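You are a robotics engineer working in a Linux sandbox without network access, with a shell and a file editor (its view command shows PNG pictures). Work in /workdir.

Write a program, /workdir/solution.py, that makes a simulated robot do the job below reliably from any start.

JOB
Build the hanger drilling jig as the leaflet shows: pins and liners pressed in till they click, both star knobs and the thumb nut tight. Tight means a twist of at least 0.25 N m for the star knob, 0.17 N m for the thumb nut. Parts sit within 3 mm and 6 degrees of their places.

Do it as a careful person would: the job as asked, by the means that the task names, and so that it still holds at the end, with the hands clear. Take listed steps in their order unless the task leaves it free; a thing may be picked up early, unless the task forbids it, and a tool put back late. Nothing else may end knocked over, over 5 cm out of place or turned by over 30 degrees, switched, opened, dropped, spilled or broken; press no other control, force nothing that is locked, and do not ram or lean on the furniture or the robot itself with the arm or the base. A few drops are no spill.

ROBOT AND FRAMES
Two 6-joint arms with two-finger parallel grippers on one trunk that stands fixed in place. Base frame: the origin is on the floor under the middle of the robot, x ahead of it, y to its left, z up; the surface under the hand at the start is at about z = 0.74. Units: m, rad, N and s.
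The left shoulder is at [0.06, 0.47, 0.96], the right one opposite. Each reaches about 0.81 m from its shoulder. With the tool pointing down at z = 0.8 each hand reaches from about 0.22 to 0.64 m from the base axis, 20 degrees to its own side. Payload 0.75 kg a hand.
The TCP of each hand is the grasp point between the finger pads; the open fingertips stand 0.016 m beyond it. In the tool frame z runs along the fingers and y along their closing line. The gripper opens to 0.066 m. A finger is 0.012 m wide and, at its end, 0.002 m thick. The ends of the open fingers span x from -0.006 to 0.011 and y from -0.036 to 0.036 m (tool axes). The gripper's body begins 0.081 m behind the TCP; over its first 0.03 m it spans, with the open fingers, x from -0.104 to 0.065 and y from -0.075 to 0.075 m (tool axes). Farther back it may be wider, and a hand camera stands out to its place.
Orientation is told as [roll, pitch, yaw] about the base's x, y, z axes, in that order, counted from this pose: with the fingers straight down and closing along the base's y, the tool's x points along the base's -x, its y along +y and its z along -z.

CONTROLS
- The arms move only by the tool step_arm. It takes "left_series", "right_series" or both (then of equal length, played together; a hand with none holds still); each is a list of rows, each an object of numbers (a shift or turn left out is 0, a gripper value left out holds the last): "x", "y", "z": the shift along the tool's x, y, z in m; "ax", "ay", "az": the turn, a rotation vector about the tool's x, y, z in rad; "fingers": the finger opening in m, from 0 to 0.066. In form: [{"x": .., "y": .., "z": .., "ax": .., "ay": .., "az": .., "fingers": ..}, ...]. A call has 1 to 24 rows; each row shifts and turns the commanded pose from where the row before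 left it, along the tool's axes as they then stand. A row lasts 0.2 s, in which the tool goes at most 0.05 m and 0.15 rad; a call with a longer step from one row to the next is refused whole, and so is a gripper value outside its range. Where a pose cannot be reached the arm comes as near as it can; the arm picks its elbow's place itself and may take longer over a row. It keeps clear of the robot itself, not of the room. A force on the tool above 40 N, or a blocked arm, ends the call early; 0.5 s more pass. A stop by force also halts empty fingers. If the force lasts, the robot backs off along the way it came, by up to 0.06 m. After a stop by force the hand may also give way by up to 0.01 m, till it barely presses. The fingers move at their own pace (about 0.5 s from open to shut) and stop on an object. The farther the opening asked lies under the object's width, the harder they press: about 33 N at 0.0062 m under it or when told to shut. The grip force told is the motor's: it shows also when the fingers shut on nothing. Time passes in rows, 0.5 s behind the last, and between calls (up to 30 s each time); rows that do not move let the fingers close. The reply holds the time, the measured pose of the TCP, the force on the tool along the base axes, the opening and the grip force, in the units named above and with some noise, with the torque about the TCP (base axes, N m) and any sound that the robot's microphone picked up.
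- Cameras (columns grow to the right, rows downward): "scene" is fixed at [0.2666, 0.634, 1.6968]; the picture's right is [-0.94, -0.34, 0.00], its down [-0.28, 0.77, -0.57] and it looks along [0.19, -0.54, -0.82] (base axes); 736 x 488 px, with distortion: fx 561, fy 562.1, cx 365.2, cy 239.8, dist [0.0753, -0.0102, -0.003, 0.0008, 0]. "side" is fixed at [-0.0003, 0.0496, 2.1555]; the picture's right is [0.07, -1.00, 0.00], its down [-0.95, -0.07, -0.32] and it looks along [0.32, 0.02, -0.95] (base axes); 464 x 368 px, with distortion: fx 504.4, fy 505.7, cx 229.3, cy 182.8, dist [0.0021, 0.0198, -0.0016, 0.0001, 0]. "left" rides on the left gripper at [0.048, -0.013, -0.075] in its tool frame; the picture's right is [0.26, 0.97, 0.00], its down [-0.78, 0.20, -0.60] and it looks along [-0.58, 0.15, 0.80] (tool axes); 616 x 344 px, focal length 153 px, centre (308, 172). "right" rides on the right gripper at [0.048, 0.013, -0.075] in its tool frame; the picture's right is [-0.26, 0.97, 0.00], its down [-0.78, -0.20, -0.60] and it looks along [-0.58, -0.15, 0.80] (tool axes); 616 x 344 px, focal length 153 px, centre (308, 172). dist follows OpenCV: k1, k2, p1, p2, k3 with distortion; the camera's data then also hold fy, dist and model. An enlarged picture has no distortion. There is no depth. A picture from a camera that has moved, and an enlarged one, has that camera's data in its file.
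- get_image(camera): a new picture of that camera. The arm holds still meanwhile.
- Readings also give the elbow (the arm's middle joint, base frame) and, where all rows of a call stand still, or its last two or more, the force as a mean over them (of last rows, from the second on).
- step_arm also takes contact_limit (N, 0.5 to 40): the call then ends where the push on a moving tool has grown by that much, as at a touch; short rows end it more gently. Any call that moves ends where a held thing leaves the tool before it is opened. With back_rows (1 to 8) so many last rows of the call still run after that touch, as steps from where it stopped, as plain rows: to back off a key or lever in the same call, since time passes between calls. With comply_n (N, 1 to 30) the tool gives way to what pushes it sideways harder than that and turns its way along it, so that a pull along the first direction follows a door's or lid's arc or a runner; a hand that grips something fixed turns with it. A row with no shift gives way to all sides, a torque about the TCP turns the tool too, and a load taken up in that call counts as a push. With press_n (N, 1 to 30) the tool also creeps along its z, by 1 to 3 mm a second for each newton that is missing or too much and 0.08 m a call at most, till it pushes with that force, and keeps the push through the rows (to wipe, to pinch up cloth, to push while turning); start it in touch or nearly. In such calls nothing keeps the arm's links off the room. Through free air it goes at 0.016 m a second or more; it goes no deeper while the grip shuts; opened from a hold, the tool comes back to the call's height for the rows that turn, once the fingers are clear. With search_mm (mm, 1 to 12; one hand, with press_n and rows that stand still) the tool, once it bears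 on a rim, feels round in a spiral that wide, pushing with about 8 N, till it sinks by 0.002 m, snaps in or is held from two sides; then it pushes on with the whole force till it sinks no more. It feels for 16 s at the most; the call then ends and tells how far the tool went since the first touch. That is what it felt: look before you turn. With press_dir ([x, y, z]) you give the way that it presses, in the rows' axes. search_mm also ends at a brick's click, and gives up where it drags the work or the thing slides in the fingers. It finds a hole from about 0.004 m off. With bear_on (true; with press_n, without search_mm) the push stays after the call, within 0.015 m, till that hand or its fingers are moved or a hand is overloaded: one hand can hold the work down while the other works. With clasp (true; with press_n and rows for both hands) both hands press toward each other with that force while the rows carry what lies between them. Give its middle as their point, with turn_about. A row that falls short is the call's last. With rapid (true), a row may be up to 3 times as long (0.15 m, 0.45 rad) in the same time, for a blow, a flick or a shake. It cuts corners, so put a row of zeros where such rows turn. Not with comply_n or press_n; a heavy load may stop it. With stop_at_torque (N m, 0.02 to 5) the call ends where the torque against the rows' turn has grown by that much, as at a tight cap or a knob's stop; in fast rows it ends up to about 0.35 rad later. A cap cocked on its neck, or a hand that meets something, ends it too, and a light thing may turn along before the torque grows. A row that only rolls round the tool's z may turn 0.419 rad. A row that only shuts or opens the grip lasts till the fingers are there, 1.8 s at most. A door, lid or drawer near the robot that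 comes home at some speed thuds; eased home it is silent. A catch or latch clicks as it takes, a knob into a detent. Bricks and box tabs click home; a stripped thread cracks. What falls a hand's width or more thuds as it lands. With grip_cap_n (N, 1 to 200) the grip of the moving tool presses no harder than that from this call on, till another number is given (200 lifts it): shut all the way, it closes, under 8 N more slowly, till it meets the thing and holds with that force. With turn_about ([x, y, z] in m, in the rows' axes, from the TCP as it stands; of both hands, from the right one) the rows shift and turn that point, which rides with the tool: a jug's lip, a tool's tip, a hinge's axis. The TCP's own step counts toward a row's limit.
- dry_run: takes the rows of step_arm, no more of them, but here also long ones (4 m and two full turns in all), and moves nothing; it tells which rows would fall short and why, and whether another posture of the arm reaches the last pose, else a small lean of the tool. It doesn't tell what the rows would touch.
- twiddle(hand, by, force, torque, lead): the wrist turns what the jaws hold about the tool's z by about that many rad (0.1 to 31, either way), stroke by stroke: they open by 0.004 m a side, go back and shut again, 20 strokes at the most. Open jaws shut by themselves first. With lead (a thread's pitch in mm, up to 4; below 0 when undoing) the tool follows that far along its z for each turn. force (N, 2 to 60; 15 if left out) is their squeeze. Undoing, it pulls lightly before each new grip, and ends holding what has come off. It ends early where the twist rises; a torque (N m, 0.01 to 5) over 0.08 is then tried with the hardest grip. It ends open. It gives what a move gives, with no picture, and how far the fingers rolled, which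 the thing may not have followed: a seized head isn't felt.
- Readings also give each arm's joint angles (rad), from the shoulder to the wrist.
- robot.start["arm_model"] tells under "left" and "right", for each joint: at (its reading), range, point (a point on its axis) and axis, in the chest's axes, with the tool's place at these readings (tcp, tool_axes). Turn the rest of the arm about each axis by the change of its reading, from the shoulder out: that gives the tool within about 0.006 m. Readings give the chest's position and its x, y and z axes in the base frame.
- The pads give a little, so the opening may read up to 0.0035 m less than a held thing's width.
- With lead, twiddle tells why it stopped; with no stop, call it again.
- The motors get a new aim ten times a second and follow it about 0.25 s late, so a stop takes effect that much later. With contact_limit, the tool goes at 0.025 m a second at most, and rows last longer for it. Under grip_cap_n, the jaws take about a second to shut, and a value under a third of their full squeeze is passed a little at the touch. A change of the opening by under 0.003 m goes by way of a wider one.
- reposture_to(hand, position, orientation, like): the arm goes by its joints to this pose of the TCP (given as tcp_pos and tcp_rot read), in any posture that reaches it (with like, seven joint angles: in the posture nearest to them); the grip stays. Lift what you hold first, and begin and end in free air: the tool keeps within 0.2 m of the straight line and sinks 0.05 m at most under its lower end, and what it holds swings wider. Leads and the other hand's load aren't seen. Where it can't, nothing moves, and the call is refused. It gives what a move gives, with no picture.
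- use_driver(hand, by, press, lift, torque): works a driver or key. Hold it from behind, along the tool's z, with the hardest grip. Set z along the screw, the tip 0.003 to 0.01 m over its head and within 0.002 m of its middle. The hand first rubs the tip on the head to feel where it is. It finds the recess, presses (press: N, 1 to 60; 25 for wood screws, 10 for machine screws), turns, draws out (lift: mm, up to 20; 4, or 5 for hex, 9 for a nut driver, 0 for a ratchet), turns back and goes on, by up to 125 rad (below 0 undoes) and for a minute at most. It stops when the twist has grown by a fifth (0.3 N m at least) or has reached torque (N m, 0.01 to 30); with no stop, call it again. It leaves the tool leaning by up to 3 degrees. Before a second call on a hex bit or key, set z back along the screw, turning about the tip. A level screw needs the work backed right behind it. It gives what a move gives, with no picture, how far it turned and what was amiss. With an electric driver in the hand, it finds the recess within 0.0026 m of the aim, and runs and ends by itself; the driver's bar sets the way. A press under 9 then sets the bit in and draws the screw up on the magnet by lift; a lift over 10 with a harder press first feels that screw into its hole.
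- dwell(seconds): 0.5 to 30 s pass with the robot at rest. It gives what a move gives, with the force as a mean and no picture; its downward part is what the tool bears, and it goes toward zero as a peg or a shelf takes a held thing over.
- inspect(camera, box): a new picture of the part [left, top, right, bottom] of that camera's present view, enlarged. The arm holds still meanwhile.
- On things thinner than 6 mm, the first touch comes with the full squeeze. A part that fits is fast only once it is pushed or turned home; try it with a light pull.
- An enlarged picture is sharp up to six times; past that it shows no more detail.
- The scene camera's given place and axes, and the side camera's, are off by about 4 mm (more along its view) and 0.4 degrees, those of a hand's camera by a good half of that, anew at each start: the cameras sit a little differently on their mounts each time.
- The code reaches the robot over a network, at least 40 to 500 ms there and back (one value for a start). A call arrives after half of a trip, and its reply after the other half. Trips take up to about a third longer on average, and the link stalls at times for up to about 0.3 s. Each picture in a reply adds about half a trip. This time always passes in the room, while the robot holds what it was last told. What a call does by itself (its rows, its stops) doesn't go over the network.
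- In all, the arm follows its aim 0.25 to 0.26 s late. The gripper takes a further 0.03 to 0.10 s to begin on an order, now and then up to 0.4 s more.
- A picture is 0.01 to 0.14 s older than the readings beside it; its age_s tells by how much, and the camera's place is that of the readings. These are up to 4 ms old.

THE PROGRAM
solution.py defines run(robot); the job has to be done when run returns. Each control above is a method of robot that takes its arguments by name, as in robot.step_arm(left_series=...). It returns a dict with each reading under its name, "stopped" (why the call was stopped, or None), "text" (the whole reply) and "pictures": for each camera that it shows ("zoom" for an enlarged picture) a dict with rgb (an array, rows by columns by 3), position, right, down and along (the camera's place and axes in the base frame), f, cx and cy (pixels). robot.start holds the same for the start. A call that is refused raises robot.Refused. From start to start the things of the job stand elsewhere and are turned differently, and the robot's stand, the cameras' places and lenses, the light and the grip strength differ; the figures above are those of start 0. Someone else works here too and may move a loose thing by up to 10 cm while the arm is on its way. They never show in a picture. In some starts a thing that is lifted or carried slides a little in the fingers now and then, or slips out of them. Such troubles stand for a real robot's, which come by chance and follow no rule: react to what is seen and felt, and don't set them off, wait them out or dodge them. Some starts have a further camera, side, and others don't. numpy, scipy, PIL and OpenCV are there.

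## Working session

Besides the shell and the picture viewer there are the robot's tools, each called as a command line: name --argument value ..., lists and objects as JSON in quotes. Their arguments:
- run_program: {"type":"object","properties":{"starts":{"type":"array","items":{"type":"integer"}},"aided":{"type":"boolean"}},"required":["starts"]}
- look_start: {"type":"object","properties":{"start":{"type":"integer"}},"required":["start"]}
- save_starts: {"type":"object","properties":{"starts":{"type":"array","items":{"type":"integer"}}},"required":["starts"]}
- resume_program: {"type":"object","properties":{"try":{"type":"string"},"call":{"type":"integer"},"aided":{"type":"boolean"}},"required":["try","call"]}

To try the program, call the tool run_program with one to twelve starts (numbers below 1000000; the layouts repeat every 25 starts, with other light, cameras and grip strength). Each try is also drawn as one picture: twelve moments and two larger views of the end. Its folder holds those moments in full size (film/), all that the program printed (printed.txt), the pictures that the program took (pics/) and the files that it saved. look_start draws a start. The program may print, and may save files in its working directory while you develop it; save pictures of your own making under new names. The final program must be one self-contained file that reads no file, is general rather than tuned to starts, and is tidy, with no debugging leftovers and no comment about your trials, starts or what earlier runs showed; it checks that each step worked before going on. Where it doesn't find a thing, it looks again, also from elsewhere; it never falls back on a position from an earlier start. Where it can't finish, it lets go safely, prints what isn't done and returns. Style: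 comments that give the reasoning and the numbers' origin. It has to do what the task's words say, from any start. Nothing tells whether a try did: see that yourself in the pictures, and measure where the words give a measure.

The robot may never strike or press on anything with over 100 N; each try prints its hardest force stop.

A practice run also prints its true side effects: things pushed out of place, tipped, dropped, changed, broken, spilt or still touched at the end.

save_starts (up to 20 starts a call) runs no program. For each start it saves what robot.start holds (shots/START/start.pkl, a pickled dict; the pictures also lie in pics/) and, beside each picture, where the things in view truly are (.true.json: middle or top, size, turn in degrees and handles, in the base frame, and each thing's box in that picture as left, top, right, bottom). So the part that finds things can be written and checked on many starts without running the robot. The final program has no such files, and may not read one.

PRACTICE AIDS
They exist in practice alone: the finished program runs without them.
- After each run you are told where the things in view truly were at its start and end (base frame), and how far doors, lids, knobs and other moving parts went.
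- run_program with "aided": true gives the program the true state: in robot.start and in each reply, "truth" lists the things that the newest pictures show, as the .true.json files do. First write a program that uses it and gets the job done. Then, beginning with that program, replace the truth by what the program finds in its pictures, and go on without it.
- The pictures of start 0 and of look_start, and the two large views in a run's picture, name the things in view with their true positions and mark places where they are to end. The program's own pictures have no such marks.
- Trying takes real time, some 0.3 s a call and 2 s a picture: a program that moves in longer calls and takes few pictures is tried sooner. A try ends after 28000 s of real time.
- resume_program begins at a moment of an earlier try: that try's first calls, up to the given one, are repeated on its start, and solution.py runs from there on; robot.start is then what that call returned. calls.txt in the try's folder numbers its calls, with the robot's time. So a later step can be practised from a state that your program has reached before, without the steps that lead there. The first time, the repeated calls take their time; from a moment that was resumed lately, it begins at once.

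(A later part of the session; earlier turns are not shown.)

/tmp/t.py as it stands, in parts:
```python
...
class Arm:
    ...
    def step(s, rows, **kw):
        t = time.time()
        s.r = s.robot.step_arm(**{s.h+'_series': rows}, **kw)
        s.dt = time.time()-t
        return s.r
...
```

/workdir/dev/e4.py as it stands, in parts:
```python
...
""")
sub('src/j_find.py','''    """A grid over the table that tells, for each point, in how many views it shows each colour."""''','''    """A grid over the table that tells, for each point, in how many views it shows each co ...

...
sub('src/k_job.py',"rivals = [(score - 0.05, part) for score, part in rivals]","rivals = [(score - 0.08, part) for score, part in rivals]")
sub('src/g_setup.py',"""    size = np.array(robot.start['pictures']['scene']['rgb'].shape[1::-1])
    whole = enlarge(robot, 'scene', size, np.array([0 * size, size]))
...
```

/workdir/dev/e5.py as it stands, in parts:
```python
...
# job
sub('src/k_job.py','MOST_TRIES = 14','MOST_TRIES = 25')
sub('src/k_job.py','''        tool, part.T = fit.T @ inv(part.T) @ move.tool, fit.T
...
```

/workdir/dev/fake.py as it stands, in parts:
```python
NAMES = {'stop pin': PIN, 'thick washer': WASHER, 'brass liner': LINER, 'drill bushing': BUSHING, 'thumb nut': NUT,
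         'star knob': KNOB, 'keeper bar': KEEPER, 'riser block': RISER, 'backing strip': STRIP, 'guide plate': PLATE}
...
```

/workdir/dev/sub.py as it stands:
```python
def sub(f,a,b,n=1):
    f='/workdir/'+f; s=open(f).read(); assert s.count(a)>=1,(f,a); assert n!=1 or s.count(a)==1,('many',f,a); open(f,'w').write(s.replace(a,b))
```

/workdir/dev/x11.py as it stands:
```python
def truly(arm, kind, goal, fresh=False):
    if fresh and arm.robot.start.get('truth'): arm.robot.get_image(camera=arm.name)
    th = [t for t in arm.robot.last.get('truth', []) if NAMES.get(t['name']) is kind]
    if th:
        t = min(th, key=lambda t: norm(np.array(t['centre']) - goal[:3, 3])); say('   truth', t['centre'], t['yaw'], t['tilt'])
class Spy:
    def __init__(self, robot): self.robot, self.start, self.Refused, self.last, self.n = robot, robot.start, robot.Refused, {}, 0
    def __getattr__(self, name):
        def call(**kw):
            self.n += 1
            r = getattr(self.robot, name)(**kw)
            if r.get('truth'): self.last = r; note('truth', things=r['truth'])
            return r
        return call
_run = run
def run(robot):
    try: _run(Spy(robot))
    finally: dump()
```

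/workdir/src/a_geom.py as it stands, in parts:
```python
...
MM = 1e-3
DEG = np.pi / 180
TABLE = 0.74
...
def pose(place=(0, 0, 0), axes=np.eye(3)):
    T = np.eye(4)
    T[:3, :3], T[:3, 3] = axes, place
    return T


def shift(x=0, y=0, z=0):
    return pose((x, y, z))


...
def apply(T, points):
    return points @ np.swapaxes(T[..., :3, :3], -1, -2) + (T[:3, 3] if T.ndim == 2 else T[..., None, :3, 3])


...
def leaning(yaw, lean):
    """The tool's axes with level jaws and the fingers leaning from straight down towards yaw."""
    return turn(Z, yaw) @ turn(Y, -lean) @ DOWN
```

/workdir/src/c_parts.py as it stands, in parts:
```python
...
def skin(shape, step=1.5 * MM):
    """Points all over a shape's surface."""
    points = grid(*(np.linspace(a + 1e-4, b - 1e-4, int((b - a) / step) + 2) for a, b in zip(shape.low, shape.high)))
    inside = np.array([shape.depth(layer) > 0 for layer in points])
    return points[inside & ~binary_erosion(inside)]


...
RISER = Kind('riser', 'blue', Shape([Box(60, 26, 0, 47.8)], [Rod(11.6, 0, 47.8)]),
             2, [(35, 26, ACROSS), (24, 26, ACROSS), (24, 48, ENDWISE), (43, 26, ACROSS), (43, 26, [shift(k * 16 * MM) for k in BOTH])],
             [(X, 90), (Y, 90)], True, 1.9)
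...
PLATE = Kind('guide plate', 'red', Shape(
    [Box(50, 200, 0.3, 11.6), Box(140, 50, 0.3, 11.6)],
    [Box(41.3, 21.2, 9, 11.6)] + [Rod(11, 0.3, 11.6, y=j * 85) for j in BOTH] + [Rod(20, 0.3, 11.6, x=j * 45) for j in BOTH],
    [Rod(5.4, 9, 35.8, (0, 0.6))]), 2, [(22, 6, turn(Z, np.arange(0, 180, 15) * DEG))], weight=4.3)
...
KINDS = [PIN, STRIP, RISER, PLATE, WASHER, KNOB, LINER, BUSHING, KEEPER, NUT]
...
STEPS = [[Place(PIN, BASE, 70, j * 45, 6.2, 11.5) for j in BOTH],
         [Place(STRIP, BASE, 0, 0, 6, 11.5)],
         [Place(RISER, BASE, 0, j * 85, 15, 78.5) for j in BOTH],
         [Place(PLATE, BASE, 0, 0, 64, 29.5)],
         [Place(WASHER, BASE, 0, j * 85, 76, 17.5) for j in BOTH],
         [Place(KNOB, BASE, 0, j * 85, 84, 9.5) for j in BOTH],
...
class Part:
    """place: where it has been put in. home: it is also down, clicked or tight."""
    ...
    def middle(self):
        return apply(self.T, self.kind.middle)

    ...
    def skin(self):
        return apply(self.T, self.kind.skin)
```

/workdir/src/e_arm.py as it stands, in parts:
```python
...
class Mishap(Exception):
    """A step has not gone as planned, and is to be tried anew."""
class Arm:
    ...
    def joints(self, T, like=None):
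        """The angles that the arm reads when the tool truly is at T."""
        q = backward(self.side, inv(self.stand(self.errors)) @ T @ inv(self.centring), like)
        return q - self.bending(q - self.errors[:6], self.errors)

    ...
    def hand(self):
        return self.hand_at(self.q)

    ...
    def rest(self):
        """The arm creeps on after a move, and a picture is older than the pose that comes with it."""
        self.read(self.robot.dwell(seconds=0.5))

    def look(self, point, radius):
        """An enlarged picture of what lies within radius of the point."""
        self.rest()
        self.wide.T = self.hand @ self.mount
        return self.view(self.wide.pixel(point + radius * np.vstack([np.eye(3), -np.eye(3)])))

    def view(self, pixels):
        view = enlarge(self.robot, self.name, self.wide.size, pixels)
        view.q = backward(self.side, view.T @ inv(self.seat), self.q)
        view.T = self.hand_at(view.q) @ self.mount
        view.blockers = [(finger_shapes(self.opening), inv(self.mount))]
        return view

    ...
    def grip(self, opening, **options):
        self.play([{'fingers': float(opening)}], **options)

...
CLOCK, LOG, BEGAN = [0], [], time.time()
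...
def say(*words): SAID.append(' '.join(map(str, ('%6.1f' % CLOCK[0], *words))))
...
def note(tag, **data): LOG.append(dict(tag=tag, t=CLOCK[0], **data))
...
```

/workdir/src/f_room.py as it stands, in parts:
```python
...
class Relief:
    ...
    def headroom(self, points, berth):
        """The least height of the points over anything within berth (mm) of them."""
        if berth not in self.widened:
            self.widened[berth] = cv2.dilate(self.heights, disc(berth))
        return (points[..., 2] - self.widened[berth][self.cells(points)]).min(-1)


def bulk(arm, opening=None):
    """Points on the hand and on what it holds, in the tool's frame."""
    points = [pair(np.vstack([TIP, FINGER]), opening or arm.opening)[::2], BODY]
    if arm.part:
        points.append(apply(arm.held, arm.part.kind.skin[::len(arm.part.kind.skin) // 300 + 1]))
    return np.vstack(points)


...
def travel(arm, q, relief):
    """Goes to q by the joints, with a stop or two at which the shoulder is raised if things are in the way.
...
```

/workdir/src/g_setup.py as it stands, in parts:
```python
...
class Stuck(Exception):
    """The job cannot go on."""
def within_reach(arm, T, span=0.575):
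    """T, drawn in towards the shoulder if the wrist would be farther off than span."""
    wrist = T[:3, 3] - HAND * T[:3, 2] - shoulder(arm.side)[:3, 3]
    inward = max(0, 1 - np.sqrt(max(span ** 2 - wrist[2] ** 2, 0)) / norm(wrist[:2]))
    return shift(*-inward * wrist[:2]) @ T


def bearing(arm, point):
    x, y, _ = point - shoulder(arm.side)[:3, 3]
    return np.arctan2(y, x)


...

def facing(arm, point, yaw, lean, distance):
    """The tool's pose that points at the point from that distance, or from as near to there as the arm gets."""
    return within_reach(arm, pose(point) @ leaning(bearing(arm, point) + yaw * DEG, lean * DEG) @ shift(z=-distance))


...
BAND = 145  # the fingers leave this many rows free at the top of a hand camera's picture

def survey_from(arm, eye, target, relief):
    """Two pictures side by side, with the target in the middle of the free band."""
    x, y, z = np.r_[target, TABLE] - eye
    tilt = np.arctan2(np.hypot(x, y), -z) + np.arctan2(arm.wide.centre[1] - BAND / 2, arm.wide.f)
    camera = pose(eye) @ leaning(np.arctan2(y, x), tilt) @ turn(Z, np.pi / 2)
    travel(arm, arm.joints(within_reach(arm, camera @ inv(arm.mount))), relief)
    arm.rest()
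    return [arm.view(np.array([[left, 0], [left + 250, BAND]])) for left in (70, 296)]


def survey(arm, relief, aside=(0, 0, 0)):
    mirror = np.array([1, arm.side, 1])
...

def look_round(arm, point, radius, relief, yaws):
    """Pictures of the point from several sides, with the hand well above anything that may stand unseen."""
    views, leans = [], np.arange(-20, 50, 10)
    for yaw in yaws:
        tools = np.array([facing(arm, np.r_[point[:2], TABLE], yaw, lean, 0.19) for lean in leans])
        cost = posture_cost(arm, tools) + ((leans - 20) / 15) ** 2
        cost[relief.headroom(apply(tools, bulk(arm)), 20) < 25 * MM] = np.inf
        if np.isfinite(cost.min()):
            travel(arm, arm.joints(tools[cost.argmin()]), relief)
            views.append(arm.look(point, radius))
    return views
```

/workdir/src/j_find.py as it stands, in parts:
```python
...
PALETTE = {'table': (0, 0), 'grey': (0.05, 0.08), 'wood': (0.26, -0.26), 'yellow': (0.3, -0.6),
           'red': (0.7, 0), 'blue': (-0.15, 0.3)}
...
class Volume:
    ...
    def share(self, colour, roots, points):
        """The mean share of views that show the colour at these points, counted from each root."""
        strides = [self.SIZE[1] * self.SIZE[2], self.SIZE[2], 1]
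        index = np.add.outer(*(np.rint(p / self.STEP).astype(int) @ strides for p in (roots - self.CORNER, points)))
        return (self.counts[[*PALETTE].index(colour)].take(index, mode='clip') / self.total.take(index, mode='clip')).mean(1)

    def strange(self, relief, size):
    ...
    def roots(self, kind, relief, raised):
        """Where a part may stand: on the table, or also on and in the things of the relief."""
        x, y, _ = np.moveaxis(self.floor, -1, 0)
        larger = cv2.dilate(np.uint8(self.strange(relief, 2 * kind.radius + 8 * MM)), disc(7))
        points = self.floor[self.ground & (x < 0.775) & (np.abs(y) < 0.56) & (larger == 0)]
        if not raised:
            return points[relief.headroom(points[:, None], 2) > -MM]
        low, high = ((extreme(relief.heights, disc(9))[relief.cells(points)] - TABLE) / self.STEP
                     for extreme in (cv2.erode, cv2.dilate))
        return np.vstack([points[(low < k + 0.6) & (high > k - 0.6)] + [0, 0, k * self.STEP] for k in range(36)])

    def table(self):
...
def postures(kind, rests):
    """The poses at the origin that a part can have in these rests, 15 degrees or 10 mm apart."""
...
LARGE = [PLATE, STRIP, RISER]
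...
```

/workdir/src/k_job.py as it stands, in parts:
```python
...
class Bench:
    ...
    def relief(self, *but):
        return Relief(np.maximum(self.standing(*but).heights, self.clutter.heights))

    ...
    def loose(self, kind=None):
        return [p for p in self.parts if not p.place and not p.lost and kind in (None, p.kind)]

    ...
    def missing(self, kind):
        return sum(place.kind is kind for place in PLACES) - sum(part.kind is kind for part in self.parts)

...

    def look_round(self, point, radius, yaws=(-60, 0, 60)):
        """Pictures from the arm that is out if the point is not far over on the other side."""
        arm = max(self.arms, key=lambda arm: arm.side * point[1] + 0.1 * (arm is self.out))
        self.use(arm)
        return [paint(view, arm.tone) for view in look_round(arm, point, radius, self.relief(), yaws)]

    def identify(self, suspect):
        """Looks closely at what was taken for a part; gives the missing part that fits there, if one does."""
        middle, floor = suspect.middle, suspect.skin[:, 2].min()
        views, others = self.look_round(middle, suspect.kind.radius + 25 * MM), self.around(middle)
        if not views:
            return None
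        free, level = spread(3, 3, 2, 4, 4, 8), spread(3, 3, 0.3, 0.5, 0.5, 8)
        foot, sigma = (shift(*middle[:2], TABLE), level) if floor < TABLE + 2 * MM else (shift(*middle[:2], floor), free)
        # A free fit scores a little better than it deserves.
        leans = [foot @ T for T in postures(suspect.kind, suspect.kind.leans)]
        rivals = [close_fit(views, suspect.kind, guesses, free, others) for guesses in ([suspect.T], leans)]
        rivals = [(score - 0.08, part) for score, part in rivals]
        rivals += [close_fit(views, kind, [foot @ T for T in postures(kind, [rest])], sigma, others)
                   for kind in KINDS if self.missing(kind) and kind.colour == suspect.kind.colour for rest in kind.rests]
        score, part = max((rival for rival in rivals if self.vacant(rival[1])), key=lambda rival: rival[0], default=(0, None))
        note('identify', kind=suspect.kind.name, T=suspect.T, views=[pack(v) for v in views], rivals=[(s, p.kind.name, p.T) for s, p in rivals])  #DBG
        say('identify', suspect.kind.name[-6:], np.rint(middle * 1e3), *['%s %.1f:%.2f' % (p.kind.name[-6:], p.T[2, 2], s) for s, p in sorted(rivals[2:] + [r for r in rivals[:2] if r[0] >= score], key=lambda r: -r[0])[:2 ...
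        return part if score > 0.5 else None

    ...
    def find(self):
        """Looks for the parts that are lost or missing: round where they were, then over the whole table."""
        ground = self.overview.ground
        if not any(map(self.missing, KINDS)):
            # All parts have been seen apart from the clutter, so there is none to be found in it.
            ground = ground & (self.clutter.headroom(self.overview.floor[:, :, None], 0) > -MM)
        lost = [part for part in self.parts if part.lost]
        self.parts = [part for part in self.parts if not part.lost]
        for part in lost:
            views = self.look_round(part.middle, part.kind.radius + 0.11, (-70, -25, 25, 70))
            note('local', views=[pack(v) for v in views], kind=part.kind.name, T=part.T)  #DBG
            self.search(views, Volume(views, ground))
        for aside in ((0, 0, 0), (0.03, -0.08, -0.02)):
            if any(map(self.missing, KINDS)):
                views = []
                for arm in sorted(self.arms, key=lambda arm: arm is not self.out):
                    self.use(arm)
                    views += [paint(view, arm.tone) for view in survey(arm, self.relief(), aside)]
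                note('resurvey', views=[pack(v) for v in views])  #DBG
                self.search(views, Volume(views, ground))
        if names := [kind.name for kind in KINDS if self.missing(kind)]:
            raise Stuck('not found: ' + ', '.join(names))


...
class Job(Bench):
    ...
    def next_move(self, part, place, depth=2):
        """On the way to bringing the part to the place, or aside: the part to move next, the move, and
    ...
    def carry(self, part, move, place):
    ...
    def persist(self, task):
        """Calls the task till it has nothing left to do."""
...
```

```bash
cd /workdir; cat > dev/e7.py <<'E'
from sub import sub
sub('src/g_setup.py','''def facing(arm, point, yaw, lean, distance):
    """The tool's pose that points at the point from that distance, or from as near to there as the arm gets."""
    return within_reach(arm, pose(point) @ leaning(bearing(arm, point) + yaw * DEG, lean * DEG) @ shift(z=-distance))
''','''def facing(arm, point, yaw, lean, distance, past=0):
    """The tool's pose that points at the point, or a little past it, from that distance if the arm gets there."""
    return within_reach(arm, pose(point) @ leaning(bearing(arm, point) + yaw * DEG, lean * DEG) @ shift(-past, 0, -distance))
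''')
sub('src/g_setup.py','''def survey_from(arm, eye, target, relief):
    """Two pictures side by side, with the target in the middle of the free band."""
''','''def look_wide(arm):
    """Two pictures side by side of the free band."""
    arm.rest()
    return [arm.view(np.array([[left, 0], [left + 250, BAND]])) for left in (70, 296)]


def survey_from(arm, eye, target, relief):
    """Looks from the eye with the target in the middle of the free band."""
''')
sub('src/g_setup.py','''    arm.rest()
    return [arm.view(np.array([[left, 0], [left + 250, BAND]])) for left in (70, 296)]


def survey(''','''    return look_wide(arm)


def survey(''')
sub('src/g_setup.py','''def look_round(arm, point, radius, relief, yaws):
    """Pictures of the point from several sides, with the hand well above anything that may stand unseen."""
    views, leans = [], np.arange(-20, 50, 10)
    for yaw in yaws:
        tools = np.array([facing(arm, np.r_[point[:2], TABLE], yaw, lean, 0.19) for lean in leans])
''','''def look_round(arm, point, radius, relief):
    """Pictures from several sides of what lies within radius of the point, or else of all that is round it.

    The hand stays well above anything that may stand unseen.
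    """
    views, leans = [], np.arange(-20, 50, 10)
    yaws, distance, past = ((-60, 0, 60), 0.17, 20 * MM) if radius else ((-75, -25, 25, 75), 0.24, 45 * MM)
    for yaw in yaws:
        tools = np.array([facing(arm, point, yaw, lean, distance, past) for lean in leans])
''')
sub('src/g_setup.py',"            views.append(arm.look(point, radius))\n","            views += [arm.look(point, radius)] if radius else look_wide(arm)\n")
sub('src/k_job.py','''    def look_round(self, point, radius, yaws=(-60, 0, 60)):''','''    def look_round(self, point, radius=None):''')
sub('src/k_job.py',"look_round(arm, point, radius, self.relief(), yaws)]","look_round(arm, point, radius, self.relief())]")
sub('src/k_job.py',"            views = self.look_round(part.middle, part.kind.radius + 0.11, (-70, -25, 25, 70))\n","            views = self.look_round(np.r_[part.middle[:2], TABLE + 20 * MM])\n")
sub('src/k_job.py','''                note('resurvey',''','''                views += self.look_round(self.fixtures[0].middle)
                note('resurvey',''')
sub('src/k_job.py','''        leans = [foot @ T for T in postures(suspect.kind, suspect.kind.leans)]
''','''        leans = [pose(middle - apply(T, suspect.kind.middle)) @ T for T in postures(suspect.kind, suspect.kind.leans)]
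''')
sub('src/j_find.py','''        return np.vstack([points[(low < k + 0.6) & (high > k - 0.6)] + [0, 0, k * self.STEP] for k in range(36)])
''','''        near = relief.headroom(points[:, None], int(kind.radius / MM) + 12) < -MM
        return np.vstack([points[near & (low < k + 0.6) & (high > k - 0.6)] + [0, 0, k * self.STEP] for k in range(36)])
''')
sub('src/j_find.py','''"""Where a part may stand: on the table, or also on and in the things of the relief."""''','''"""Where a part may stand: on the bare table, or else on, in and against the things of the relief."""''')
sub('src/j_find.py','''        return (self.counts[[*PALETTE].index(colour)].take(index, mode='clip') / self.total.take(index, mode='clip')).mean(1)
''','''        # One view alone tells too little.
        views = np.maximum(self.total.take(index, mode='clip'), np.float32(2.5))
        return (self.counts[[*PALETTE].index(colour)].take(index, mode='clip') / views).mean(1)
''')
E
python3 dev/e7.py; cat > dev/x13.py <<'E'
class Dropper(Job):
    def __init__(self, robot):
        super().__init__(robot); self.rng = np.random.default_rng(int(robot.start['left_tcp_pos'][0] * 1e6) + int(robot.start['pictures']['scene']['rgb'].sum())); self.budget = {}; self.focus = None
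    def all_truth(self, kind):
        r = self.robot.get_image(camera='scene')
        return [t for t in r['truth'] if NAMES.get(t['name']) is kind]
    def install(self, arm, place):
        if self.budget.get(place.kind, 0) <= 0:
            return super().install(arm, place)
        self.budget[place.kind] -= 1
        part, rng = arm.part, self.rng
        start, goal = arm.hand[:3, 3], self.goal(place)[:3, 3]
        point = start + rng.uniform(0.55, 1.0) * (goal - start) + rng.normal(0, 0.012, 3)
        if rng.random() < 0.4: point = self.fixtures[0].T[:3, 3] + rng.uniform(-1, 1, 3) * [0.05, 0.09, 0]
        point[2] = TABLE
        T = pose(point) @ leaning(bearing(arm, point) + rng.uniform(-.4, .4), rng.uniform(5, 40) * DEG)
        rel = self.relief()
        T = within_reach(arm, shift(z=max(0.03, rng.uniform(0.015, 0.04) - rel.headroom(apply(T, bulk(arm, 0.066)), 24))) @ T, 0.56)
        T = shift(z=max(0, 0.015 - rel.headroom(apply(T, bulk(arm, 0.066)), 24))) @ T
        travel(arm, arm.joints(T), rel)
        part.T, part.lost, arm.part = arm.hand @ arm.held, True, None
        arm.grip(min(arm.opening + 0.012, 0.066)); arm.rest(); arm.rest()
        say('DROP', part.kind.name, np.rint(part.middle * 1e3))
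        self.dropped = part.kind
        raise Mishap('dropped')
    def recover(self):
        kind, self.dropped = getattr(self, 'dropped', None), None
        before = list(self.parts)
        try: super().recover()
        finally:
            if kind:
                new = [p for p in self.parts if p not in before]; self.focus = new[0] if new else None
                th = self.all_truth(kind); note('dropped', kind=kind.name, truth=th)
                say('LANDED', kind.name, [(t['centre'], t['tilt']) for t in th], 'found', [(np.rint(p.middle * 1e3), round(np.degrees(np.arccos(p.T[2, 2].clip(-1, 1))))) for p in new])
    def again(self):
        kind = self.step[0].kind
        part = self.focus if self.focus in self.parts and self.focus.kind is kind else min(self.loose(kind), key=lambda p: -p.T[2, 3])
        found = self.next_move(part, self.step[0])
        if not found: raise Stuck('no way for ' + kind.name)
        if found[2] and self.budget[kind] <= 0:
            if part.skin[:, 2].min() < TABLE + 3 * MM: return False
            found = self.next_move(part, None)
            if not found: raise Stuck('no way aside for ' + kind.name)
        self.focus = part
        self.carry(*found); return True
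    def build(self):
        self.persist(self.make_way)
        late = [STEPS[k] for k in self.rng.permutation([5, 6, 7, 8, 9])]
        for self.step in STEPS[:5] + late:
            kind = self.step[0].kind
            self.budget[kind] = 2 if self.step in late else int(self.rng.random() < (0.35 if kind in LARGE else 0.7))
            if CLOCK[0] > 2700: break
            try: self.persist(self.again if self.step in late else self.work)
            except Stuck as e:
                say('STUCK', e); print('STUCK', e)
                if kind in (RISER, PLATE): return
                self.parts = [p for p in self.parts if not p.lost]
                for k in KINDS:
                    for _ in range(self.missing(k)): self.parts.append(Part(k, shift(0.9, -0.7, TABLE)))
                if self.out.part: self.recover()
Job = Dropper
E
python3 dev/build.py dev/fake.py dev/x11.py dev/x13.py; cd dev; OMP_NUM_THREADS=1 timeout 500 python3 off.py 3 6 8 | cut -c1-250 & cd /workdir/dev;  OMP_NUM_THREADS=1 timeout 500 python3 off.py 5 7 9 16| cut -c1-250; wait
```

```text
2211 lines
3 16 2 55 ['liner', 'b nut', 'liner', 'p pin', 'shing', 'p pin']
6 16 2 47 ['liner', 'b nut', 'liner', 'shing', 'p pin', 'p pin']
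8 16 2 30 ['liner', 'liner', 'b nut', 'p pin', 'p pin']
5 16 2 33 ['b nut', 'liner', 'liner', 'p pin']
7 16 2 21 ['b nut', 'liner', 'liner']
9 16 2 30 ['liner', 'liner', 'b nut', 'p pin', 'p pin']
16 16 2 50 ['liner', 'b nut', 'liner', 'shing']
```

run_program --starts '[263,264,265,266,268,269]' --aided true

```text
start 263: the program ran to its end; ended at 2694 s after 1783 calls; force stops 0; side effects: none; picture: runs/038_start263/film.png
truly, at the start (base frame, m): backing strip middle [0.358, -0.033, 0.746], turned 12.0 degrees; guide plate middle [0.498, 0.169, 0.758], turned -10.0 degrees; riser block middle [0.336, 0.131, 0.764], turned 40.0 degrees; thick washer middle [0.318, -0.381, 0.744], turned 77.0 degrees; drill bushing middle [0.615, -0.003, 0.758], turned 74.0 degrees; riser block middle [0.3, 0.273, 0.764], turned -93.0 degrees; thick washer middle [0.278, 0.013, 0.744], turned 110.0 degrees; drill bushing middle [0.299, -0.143, 0.758], turned 10.0 degrees; keeper bar middle [0.312, -0.309, 0.751], turned -36.0 degrees; stop pin middle [0.534, -0.183, 0.748], turned -180.0 degrees; star knob middle [0.682, -0.237, 0.754], turned -166.0 degrees; brass liner middle [0.377, -0.158, 0.75], turned -69.0 degrees; stop pin middle [0.486, -0.031, 0.766], turned 134.0 degrees; star knob middle [0.365, -0.236, 0.754], turned -76.0 degrees; brass liner middle [0.474, -0.366, 0.75], turned -37.0 degrees; thumb nut middle [0.373, -0.39, 0.749], turned -179.0 degrees
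truly, at the end (base frame, m): 
Trying again: dropped.
STUCK no way was found to bring the backing strip to its place
Trying again: dropped.
Trying again: dropped.
Trying again: dropped.
Trying again: dropped.
STUCK not found: thumb nut
Trying again: dropped.
STUCK not found: star knob
Trying again: dropped.
Trying again: dropped.
STUCK no way for bushing
Trying again: dropped.
Trying again: dropped.
STUCK no way for keeper bar
Trying again: the liner is not where it was.
Trying again: the fingers missed the liner.
Trying again: dropped.
STUCK no way for liner
Not done: backing strip, star knob, star knob, liner, liner, bushing, bushing, keeper bar, thumb nut.
sim 2694 real 4618

start 264: the program ran to its end; ended at 4099 s after 2502 calls; force stops 0; side effects: none; picture: runs/038_start264/film.png
truly, at the start (base frame, m): backing strip middle [0.35, 0.185, 0.746], turned -4.0 degrees; guide plate middle [0.497, 0.4, 0.758], turned 1.0 degrees; riser block middle [0.306, 0.301, 0.764], turned -159.0 degrees; thick washer middle [0.262, -0.275, 0.744], turned 123.0 degrees; drill bushing middle [0.62, 0.066, 0.758], turned 61.0 degrees; riser block middle [0.5, 0.286, 0.764], turned -48.0 degrees; thick washer middle [0.62, -0.229, 0.744], turned 27.0 degrees; drill bushing middle [0.343, -0.197, 0.758], turned 21.0 degrees; keeper bar middle [0.356, 0.015, 0.751], turned -92.0 degrees; stop pin middle [0.352, -0.118, 0.76], turned 55.0 degrees; star knob middle [0.334, 0.072, 0.754], turned -114.0 degrees; brass liner middle [0.27, 0.144, 0.75], turned -160.0 degrees; stop pin middle [0.575, -0.242, 0.76], turned 118.0 degrees; star knob middle [0.413, 0.158, 0.754], turned 88.0 degrees; brass liner middle [0.38, -0.059, 0.75], turned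 149.0 degrees; thumb nut middle [0.323, -0.045, 0.749], turned -118.0 degrees
truly, at the end (base frame, m): backing strip middle [0.503, 0.178, 0.764], turned 62.0 degrees; guide plate middle [0.497, 0.4, 0.758], turned 1.0 degrees; riser block middle [0.363, -0.121, 0.77], turned 72.0 degrees; thick washer middle [0.262, -0.275, 0.744], turned 123.0 degrees; drill bushing middle [0.298, -0.104, 0.758], turned -8.0 degrees; riser block middle [0.341, 0.14, 0.764], turned 0.0 degrees; thick washer middle [0.62, -0.229, 0.744], turned 27.0 degrees; drill bushing middle [0.343, -0.197, 0.758], turned 21.0 degrees; keeper bar middle [0.356, 0.015, 0.751], turned -92.0 degrees; stop pin middle [0.59, 0.165, 0.766], turned 45.0 degrees; star knob middle [0.334, 0.072, 0.754], turned -114.0 degrees; brass liner middle [0.27, 0.144, 0.75], turned -160.0 degrees; stop pin middle [0.59, 0.075, 0.766], turned 138.0 degrees; star knob middle [0.412, 0.157, 0.754], turned 92.0 degrees; brass liner middle [0.38, -0.059, 0.75], turned 149.0 degrees; thumb nut middle [0.323, -0.045, 0.749], turned -118.0 degrees
Trying again: dropped.
Trying again: dropped.
STUCK no way was found to bring the backing strip to its place
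Trying again: the riser slipped out.
Trying again: the riser would not go in.
Trying again: the riser would not go in.
Trying again: the riser would not go in.
Trying again: the riser would not go in.
Trying again: the riser would not go in.
Trying again: the riser would not go in.
Trying again: the riser would not go in.
Trying again: the riser would not go in.
Trying again: the riser would not go in.
Trying again: the riser would not go in.
Trying again: the riser would not go in.
Trying again: the riser would not go in.
Trying again: the riser would not go in.
Trying again: the riser would not go in.
Trying again: the riser would not go in.
Trying again: the riser would not go in.
Trying again: the riser would not go in.
Trying again: the riser would not go in.
Trying again: the riser would not go in.
Trying again: the riser would not go in.
Trying again: the riser would not go in.
Trying again: the riser would not go in.
Trying again: the riser would not go in.
STUCK too many tries
Not done: backing strip, riser, riser, guide plate, washer, washer, star knob, star knob, liner, liner, bushing, bushing, keeper bar, thumb nut.
sim 4099 real 5378

start 265: the program ran to its end; ended at 3397 s after 1949 calls; force stops 0; side effects: none; picture: runs/038_start265/film.png
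truly, at the start (base frame, m): backing strip middle [0.323, 0.099, 0.746], turned 72.0 degrees; guide plate middle [0.537, 0.198, 0.758], turned -99.0 degrees; riser block middle [0.411, 0.221, 0.764], turned -15.0 degrees; thick washer middle [0.405, -0.018, 0.744], turned 9.0 degrees; drill bushing middle [0.335, -0.142, 0.758], turned 84.0 degrees; riser block middle [0.324, 0.221, 0.764], turned -84.0 degrees; thick washer middle [0.423, -0.35, 0.744], turned 17.0 degrees; drill bushing middle [0.394, -0.12, 0.758], turned 169.0 degrees; keeper bar middle [0.308, -0.233, 0.751], turned 109.0 degrees; stop pin middle [0.41, -0.189, 0.76], turned -91.0 degrees; star knob middle [0.508, -0.406, 0.754], turned -39.0 degrees; brass liner middle [0.341, 0.078, 0.762], turned 59.0 degrees; stop pin middle [0.621, -0.134, 0.76], turned 143.0 degrees; star knob middle [0.722, -0.328, 0.754], turned 165.0 degrees; brass liner middle [0.615, -0.381, 0.75], turned 113.0 degrees; thumb nut middle [0.499, -0.169, 0.749], turned -63.0 degrees
truly, at the end (base frame, m): backing strip middle [0.52, -0.03, 0.752], turned -90.0 degrees; guide plate middle [0.52, -0.029, 0.822], turned -90.0 degrees; riser block middle [0.52, -0.115, 0.779], turned 89.0 degrees; thick washer middle [0.521, 0.055, 0.82], turned -87.0 degrees; drill bushing middle [0.335, -0.142, 0.758], turned 84.0 degrees; riser block middle [0.52, 0.054, 0.779], turned -90.0 degrees; thick washer middle [0.52, -0.115, 0.82], turned -64.0 degrees; drill bushing middle [0.392, -0.138, 0.756], turned 160.0 degrees; keeper bar middle [0.322, 0.055, 0.75], turned -120.0 degrees; stop pin middle [0.589, -0.075, 0.766], turned 114.0 degrees; star knob middle [0.508, -0.406, 0.754], turned -39.0 degrees; brass liner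 middle [0.352, 0.011, 0.75], turned 58.0 degrees; stop pin middle [0.59, 0.015, 0.766], turned 118.0 degrees; star knob middle [0.722, -0.328, 0.754], turned 165.0 degrees; brass liner middle [0.615, -0.381, 0.75], turned 113.0 degrees; thumb nut middle [0.499, -0.169, 0.749], turned -63.0 degrees
Trying again: the riser is not where it was.
Trying again: dropped.
Trying again: the guide plate would not go in.
Trying again: the guide plate would not go in.
Trying again: dropped.
Trying again: dropped.
STUCK too many tries
Not done: star knob, star knob, liner, liner, bushing, bushing, keeper bar, thumb nut.
sim 3396 real 3843

start 266: the program ran to its end; ended at 1689 s after 1069 calls; force stops 0; side effects: none; picture: runs/038_start266/film.png
truly, at the start (base frame, m): backing strip middle [0.309, 0.192, 0.746], turned -177.0 degrees; guide plate middle [0.517, 0.27, 0.758], turned -32.0 degrees; riser block middle [0.313, 0.35, 0.764], turned 96.0 degrees; thick washer middle [0.391, 0.121, 0.744], turned 135.0 degrees; drill bushing middle [0.473, -0.189, 0.763], turned -53.0 degrees; riser block middle [0.399, 0.009, 0.764], turned -15.0 degrees; thick washer middle [0.398, -0.069, 0.744], turned 3.0 degrees; drill bushing middle [0.488, -0.058, 0.758], turned -88.0 degrees; keeper bar middle [0.402, -0.266, 0.751], turned -61.0 degrees; stop pin middle [0.579, -0.245, 0.76], turned -30.0 degrees; star knob middle [0.373, -0.202, 0.754], turned -94.0 degrees; brass liner middle [0.347, -0.001, 0.75], turned 66.0 degrees; stop pin middle [0.563, -0.08, 0.76], turned 99.0 degrees; star knob middle [0.509, -0.311, 0.754], turned 36.0 degrees; brass liner middle [0.682, -0.174, 0.75], turned -146.0 degrees; thumb nut middle [0.268, -0.133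, 0.749], turned 144.0 degrees
truly, at the end (base frame, m): backing strip middle [0.521, 0.07, 0.752], turned -90.0 degrees; guide plate middle [0.52, 0.07, 0.822], turned -90.0 degrees; riser block middle [0.52, 0.155, 0.779], turned -90.0 degrees; thick washer middle [0.52, 0.155, 0.82], turned -152.0 degrees; drill bushing middle [0.367, -0.204, 0.758], turned -64.0 degrees; riser block middle [0.52, -0.015, 0.779], turned -91.0 degrees; thick washer middle [0.52, -0.015, 0.82], turned 20.0 degrees; drill bushing middle [0.488, -0.058, 0.758], turned -88.0 degrees; keeper bar middle [0.379, 0.05, 0.751], turned 91.0 degrees; stop pin middle [0.59, 0.025, 0.766], turned 93.0 degrees; star knob middle [0.357, -0.241, 0.754], turned -40.0 degrees; brass liner middle [0.347, -0.001, 0.75], turned 66.0 degrees; stop pin middle [0.589, 0.115, 0.766], turned 120.0 degrees; star knob middle [0.57, 0.003, 0.774], turned -65.0 degrees; brass liner middle [0.313, 0.101, 0.752], turned 101.0 degrees; thumb nut middle [0.296, 0.038, 0.749], turned -85.0 degrees
Trying again: dropped.
Trying again: dropped.
Trying again: the riser slipped out.
Trying again: dropped.
Trying again: dropped.
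Trying again: dropped.
Trying again: dropped.
Trying again: dropped.
Trying again: dropped.
STUCK no way for star knob
Trying again: dropped.
STUCK no way for bushing
Trying again: the keeper bar is not where it was.
Trying again: dropped.
Trying again: the keeper bar slipped out.
Trying again: dropped.
Not done: star knob, star knob, liner, liner, bushing, bushing, keeper bar, thumb nut.
sim 1689 real 2390

start 268: the program ran to its end; ended at 2952 s after 1907 calls; force stops 0; side effects: dj bush1 is still touched; picture: runs/038_start268/film.png
truly, at the start (base frame, m): backing strip middle [0.335, 0.176, 0.746], turned 96.0 degrees; guide plate middle [0.529, 0.321, 0.758], turned -7.0 degrees; riser block middle [0.36, 0.303, 0.764], turned 41.0 degrees; thick washer middle [0.294, 0.097, 0.744], turned 131.0 degrees; drill bushing middle [0.619, 0.137, 0.758], turned 75.0 degrees; riser block middle [0.287, 0.313, 0.764], turned -25.0 degrees; thick washer middle [0.398, -0.073, 0.744], turned 119.0 degrees; drill bushing middle [0.349, -0.008, 0.758], turned -6.0 degrees; keeper bar middle [0.391, 0.096, 0.751], turned 8.0 degrees; stop pin middle [0.635, 0.079, 0.76], turned -8.0 degrees; star knob middle [0.518, -0.299, 0.754], turned -86.0 degrees; brass liner middle [0.329, -0.16, 0.75], turned -50.0 degrees; stop pin middle [0.488, -0.09, 0.76], turned -160.0 degrees; star knob middle [0.395, -0.183, 0.754], turned 94.0 degrees; brass liner middle [0.457, -0.296, 0.75], turned 50.0 degrees; thumb nut middle [0.344, -0.085, 0.749], turned -64.0 degrees
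truly, at the end (base frame, m): backing strip middle [0.521, 0.07, 0.752], turned 90.0 degrees; guide plate middle [0.52, 0.07, 0.822], turned -90.0 degrees; riser block middle [0.519, -0.015, 0.779], turned -90.0 degrees; thick washer middle [0.519, 0.155, 0.82], turned 141.0 degrees; drill bushing middle [0.337, 0.051, 0.758], turned 84.0 degrees; riser block middle [0.52, 0.155, 0.779], turned 90.0 degrees; thick washer middle [0.52, -0.015, 0.82], turned 135.0 degrees; drill bushing middle [0.123, -0.045, 0.158], turned -88.0 degrees; keeper bar middle [0.316, 0.099, 0.751], turned -129.0 degrees; stop pin middle [0.59, 0.115, 0.766], turned -53.0 degrees; star knob middle [0.518, -0.299, 0.754], turned -86.0 degrees; brass liner middle [0.33, -0.021, 0.75], turned -116.0 degrees; stop pin middle [0.59, 0.025, 0.766], turned -149.0 degrees; star knob middle [0.395, -0.05, 0.76], turned 30.0 degrees; brass liner middle [0.457, -0.296, 0.75], turned 50.0 degrees; thumb nut middle [0.344, -0.085, 0.749], turned -64.0 degrees
Trying again: dropped.
Trying again: dropped.
Trying again: dropped.
Trying again: dropped.
STUCK not found: bushing
Trying again: dropped.
Trying again: dropped.
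Trying again: dropped.
Trying again: the keeper bar slipped out.
Trying again: the keeper bar slipped out.
Trying again: the keeper bar slipped out.
Trying again: the keeper bar slipped out.
STUCK too many tries
Not done: star knob, star knob, liner, liner, bushing, bushing, keeper bar, thumb nut.
sim 2952 real 5756

start 269: the program ran to its end; ended at 2557 s after 1560 calls; force stops 0; side effects: none; picture: runs/038_start269/film.png
truly, at the start (base frame, m): backing strip middle [0.342, 0.112, 0.746], turned 6.0 degrees; guide plate middle [0.486, 0.267, 0.758], turned -178.0 degrees; riser block middle [0.337, 0.352, 0.764], turned 25.0 degrees; thick washer middle [0.329, -0.325, 0.744], turned 159.0 degrees; drill bushing middle [0.623, -0.011, 0.758], turned 114.0 degrees; riser block middle [0.297, 0.269, 0.764], turned -101.0 degrees; thick washer middle [0.322, -0.048, 0.744], turned 163.0 degrees; drill bushing middle [0.343, -0.136, 0.758], turned -163.0 degrees; keeper bar middle [0.275, 0.163, 0.751], turned -149.0 degrees; stop pin middle [0.477, -0.329, 0.76], turned 112.0 degrees; star knob middle [0.666, -0.344, 0.754], turned -153.0 degrees; brass liner middle [0.534, -0.292, 0.75], turned -175.0 degrees; stop pin middle [0.415, -0.035, 0.76], turned 133.0 degrees; star knob middle [0.333, -0.244, 0.754], turned -28.0 degrees; brass liner middle [0.352, 0.004, 0.75], turned -26.0 degrees; thumb nut middle [0.405, -0.248, 0.749], turned 101.0 degrees
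truly, at the end (base frame, m): backing strip middle [0.521, 0.02, 0.752], turned -90.0 degrees; guide plate middle [0.521, 0.019, 0.822], turned 90.0 degrees; riser block middle [0.521, 0.105, 0.779], turned 90.0 degrees; thick washer middle [0.52, -0.064, 0.82], turned -135.0 degrees; drill bushing middle [0.293, 0.015, 0.758], turned -154.0 degrees; riser block middle [0.52, -0.065, 0.779], turned -91.0 degrees; thick washer middle [0.52, 0.105, 0.82], turned 72.0 degrees; drill bushing middle [0.492, -0.029, 0.774], turned -145.0 degrees; keeper bar middle [0.381, 0.056, 0.751], turned -90.0 degrees; stop pin middle [0.59, -0.025, 0.766], turned 18.0 degrees; star knob middle [0.666, -0.344, 0.754], turned -153.0 degrees; brass liner middle [0.534, -0.292, 0.75], turned -175.0 degrees; stop pin middle [0.589, 0.065, 0.766], turned 152.0 degrees; star knob middle [0.335, -0.048, 0.759], turned -88.0 degrees; brass liner middle [0.367, -0.008, 0.75], turned -147.0 degrees; thumb nut middle [0.344, 0.114, 0.752], turned 180.0 degrees
Trying again: the fingers missed the bushing.
Trying again: the stop pin would not go in.
Trying again: dropped.
Trying again: the guide plate would not go in.
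Trying again: dropped.
Trying again: dropped.
Trying again: dropped.
Trying again: dropped.
Trying again: the right arm was stopped (stopped (right hand): the arm was blocked (hand on the robot's body); the commanded pose is now the measured one).
Trying again: dropped.
Trying again: dropped.
Trying again: dropped.
Trying again: dropped.
Trying again: the bushing is not where it was.
Trying again: the fingers missed the bushing.
Trying again: the fingers missed the bushing.
Trying again: the fingers missed the bushing.
Trying again: the fingers missed the bushing.
Trying again: dropped.
STUCK no way for bushing
Trying again: dropped.
Trying again: dropped.
Not done: star knob, star knob, liner, liner, bushing, bushing, keeper bar, thumb nut.
sim 2557 real 3270
```

```bash
cd /workdir; for s in 263 264 265 266 268 269; do echo == $s; grep -h "LANDED\|STUCK" runs/038_start$s/say.txt | sed 's/array//g; s/np.float64//g' | cut -c1-190; done
```

```text
== 263
 358.9 LANDED backing strip [([0.649, 0.008, 0.746], 0)] found [(([655.,  11., 746.]), 1)]
 358.9 STUCK no way was found to bring the backing strip to its place
 538.2 LANDED guide plate [([0.447, -0.023, 0.776], 0)] found [(([452., -20., 776.]), 0)]
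 661.3 LANDED washer [([0.318, -0.381, 0.744], 0), ([0.42, 0.041, 0.744], 0)] found [(([426.,  44., 744.]), 0)]
 767.1 LANDED thumb nut [([0.497, -0.038, 0.825], 0)] found [(([502., -35., 825.]), 0)]
1132.3 LANDED thumb nut [([0.377, -0.14, 0.752], 90)] found []
1132.3 STUCK not found: thumb nut
1881.6 LANDED star knob [([0.565, -0.183, 0.76], 90), ([0.365, -0.236, 0.754], 0)] found []
1881.6 STUCK not found: star knob
1933.6 LANDED bushing [([0.386, 0.073, 0.758], 0), ([0.378, -0.115, 0.758], 180)] found [(([ 383., -111.,  759.]), 180)]
2036.0 LANDED bushing [([0.386, 0.073, 0.758], 0), ([0.536, -0.019, 0.832], 105)] found [(([559., -42., 781.]), 1)]
2036.0 STUCK no way for bushing
2097.6 LANDED keeper bar [([0.518, 0.02, 0.827], 0)] found [(([523.,  22., 827.]), 0)]
2163.3 LANDED keeper bar [([0.509, -0.042, 0.838], 51)] found [(([564., -17., 798.]), 179)]
2163.3 STUCK no way for keeper bar
2679.0 LANDED liner [([0.173, 0.064, 0.056], 180), ([0.474, -0.366, 0.75], 0)] found [(([546., -74., 771.]), 83)]
2679.0 STUCK no way for liner
== 264
 268.9 LANDED stop pin [([0.634, 0.382, 0.748], 90), ([0.575, -0.242, 0.76], 0)] found [(([642., 383., 748.]), 90)]
 431.4 LANDED backing strip [([0.51, 0.179, 0.764], 0)] found [(([516., 181., 764.]), 0)]
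 431.4 STUCK no way was found to bring the backing strip to its place
4087.0 STUCK too many tries
== 265
 755.4 LANDED guide plate [([0.445, 0.118, 0.772], 8)] found [(([445., 116., 771.]), 8)]
1607.7 LANDED washer [([0.256, 0.138, 0.752], 90), ([0.423, -0.35, 0.744], 0)] found [(([255., 136., 753.]), 90)]
1749.2 LANDED keeper bar [([0.398, -0.08, 0.751], 180)] found [(([397., -81., 751.]), 179)]
3385.7 STUCK too many tries
== 266
 311.5 LANDED stop pin [([0.579, -0.245, 0.76], 0), ([0.519, 0.047, 0.759], 107)] found [(([513.,  42., 759.]), 107)]
 513.5 LANDED riser [([0.323, 0.273, 0.753], 90), ([0.399, 0.009, 0.764], 0)] found [(([320., 271., 754.]), 91)]
 767.3 LANDED washer [([0.468, 0.155, 0.762], 0), ([0.398, -0.069, 0.744], 0)] found [(([463., 151., 762.]), 0)]
 881.6 LANDED thumb nut [([0.49, 0.062, 0.825], 0)] found [(([484.,  58., 826.]), 0)]
 934.5 LANDED thumb nut [([0.469, 0.075, 0.825], 0)] found [(([463.,  71., 825.]), 0)]
1016.6 LANDED liner [([0.347, -0.001, 0.75], 0), ([0.387, -0.05, 0.75], 180)] found [(([380., -53., 750.]), 180)]
1105.0 LANDED liner [([0.347, -0.001, 0.75], 0), ([0.313, 0.101, 0.752], 90)] found [(([307., 100., 753.]), 90)]
1256.8 LANDED star knob [([0.373, -0.202, 0.754], 0), ([0.538, 0.043, 0.831], 60)] found [(([456.,  63., 778.]), 68)]
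1256.8 STUCK no way for star knob
1370.0 LANDED bushing [([0.367, -0.204, 0.758], 180), ([0.488, -0.058, 0.758], 0)] found [(([546.,  80., 791.]), 66)]
1370.0 STUCK no way for bushing
1495.3 LANDED keeper bar [([0.449, -0.008, 0.768], 90)] found [(([443., -12., 767.]), 90)]
1653.8 LANDED keeper bar [([0.567, 0.063, 0.827], 0)] found [(([561.,  58., 827.]), 0)]
== 268
 346.2 LANDED backing strip [([0.472, 0.066, 0.764], 0)] found [(([482.,  59., 763.]), 1)]
 795.2 LANDED star knob [([0.518, -0.299, 0.754], 0), ([0.381, -0.023, 0.756], 60)] found [(([389., -30., 756.]), 61)]
 857.5 LANDED star knob [([0.518, -0.299, 0.754], 0), ([0.406, -0.074, 0.754], 180)] found [(([415., -79., 754.]), 180)]
1337.8 LANDED bushing [([0.337, 0.051, 0.758], 0), ([0.123, -0.045, 0.158], 0)] found []
1337.8 STUCK not found: bushing
1394.8 LANDED liner [([0.414, 0.043, 0.75], 0), ([0.457, -0.296, 0.75], 0)] found [(([424.,  37., 750.]), 1)]
1456.7 LANDED liner [([0.508, 0.024, 0.826], 0), ([0.457, -0.296, 0.75], 0)] found [(([518.,  18., 827.]), 1)]
1568.8 LANDED keeper bar [([0.34, 0.101, 0.75], 90)] found [(([351.,  96., 750.]), 90)]
2946.1 STUCK too many tries
== 269
 838.9 LANDED guide plate [([0.382, 0.106, 0.769], 7)] found [(([390., 104., 769.]), 8)]
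1164.7 LANDED washer [([0.329, -0.325, 0.744], 0), ([0.507, 0.089, 0.82], 0)] found [(([515.,  87., 819.]), 0)]
1293.8 LANDED keeper bar [([0.517, 0.074, 0.827], 0)] found [(([525.,  72., 826.]), 0)]
1354.6 LANDED keeper bar [([0.502, 0.049, 0.827], 0)] found [(([510.,  47., 826.]), 0)]
1449.2 LANDED thumb nut [([0.303, -0.128, 0.749], 180)] found [(([ 311., -128.,  749.]), 180)]
1613.8 LANDED thumb nut [([0.365, 0.144, 0.749], 180)] found [(([373., 142., 749.]), 180)]
1725.5 LANDED liner [([0.534, -0.292, 0.75], 0), ([0.48, 0.081, 0.77], 77)] found [(([488.,  80., 769.]), 77)]
1826.5 LANDED liner [([0.534, -0.292, 0.75], 0), ([0.478, 0.018, 0.826], 92)] found [(([486.,  17., 825.]), 92)]
1949.9 LANDED bushing [([0.293, 0.015, 0.758], 0), ([0.456, 0.083, 0.774], 105)] found [(([464.,  81., 773.]), 105)]
2376.1 LANDED bushing [([0.293, 0.015, 0.758], 0), ([0.492, -0.029, 0.774], 105)] found [(([499., -31., 773.]), 105)]
2376.1 STUCK no way for bushing
2445.2 LANDED star knob [([0.666, -0.344, 0.754], 0), ([0.42, -0.125, 0.754], 180)] found [(([ 428., -125.,  754.]), 180)]
2542.2 LANDED star knob [([0.666, -0.344, 0.754], 0), ([0.335, -0.048, 0.759], 90)] found [(([344., -50., 758.]), 90)]
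```

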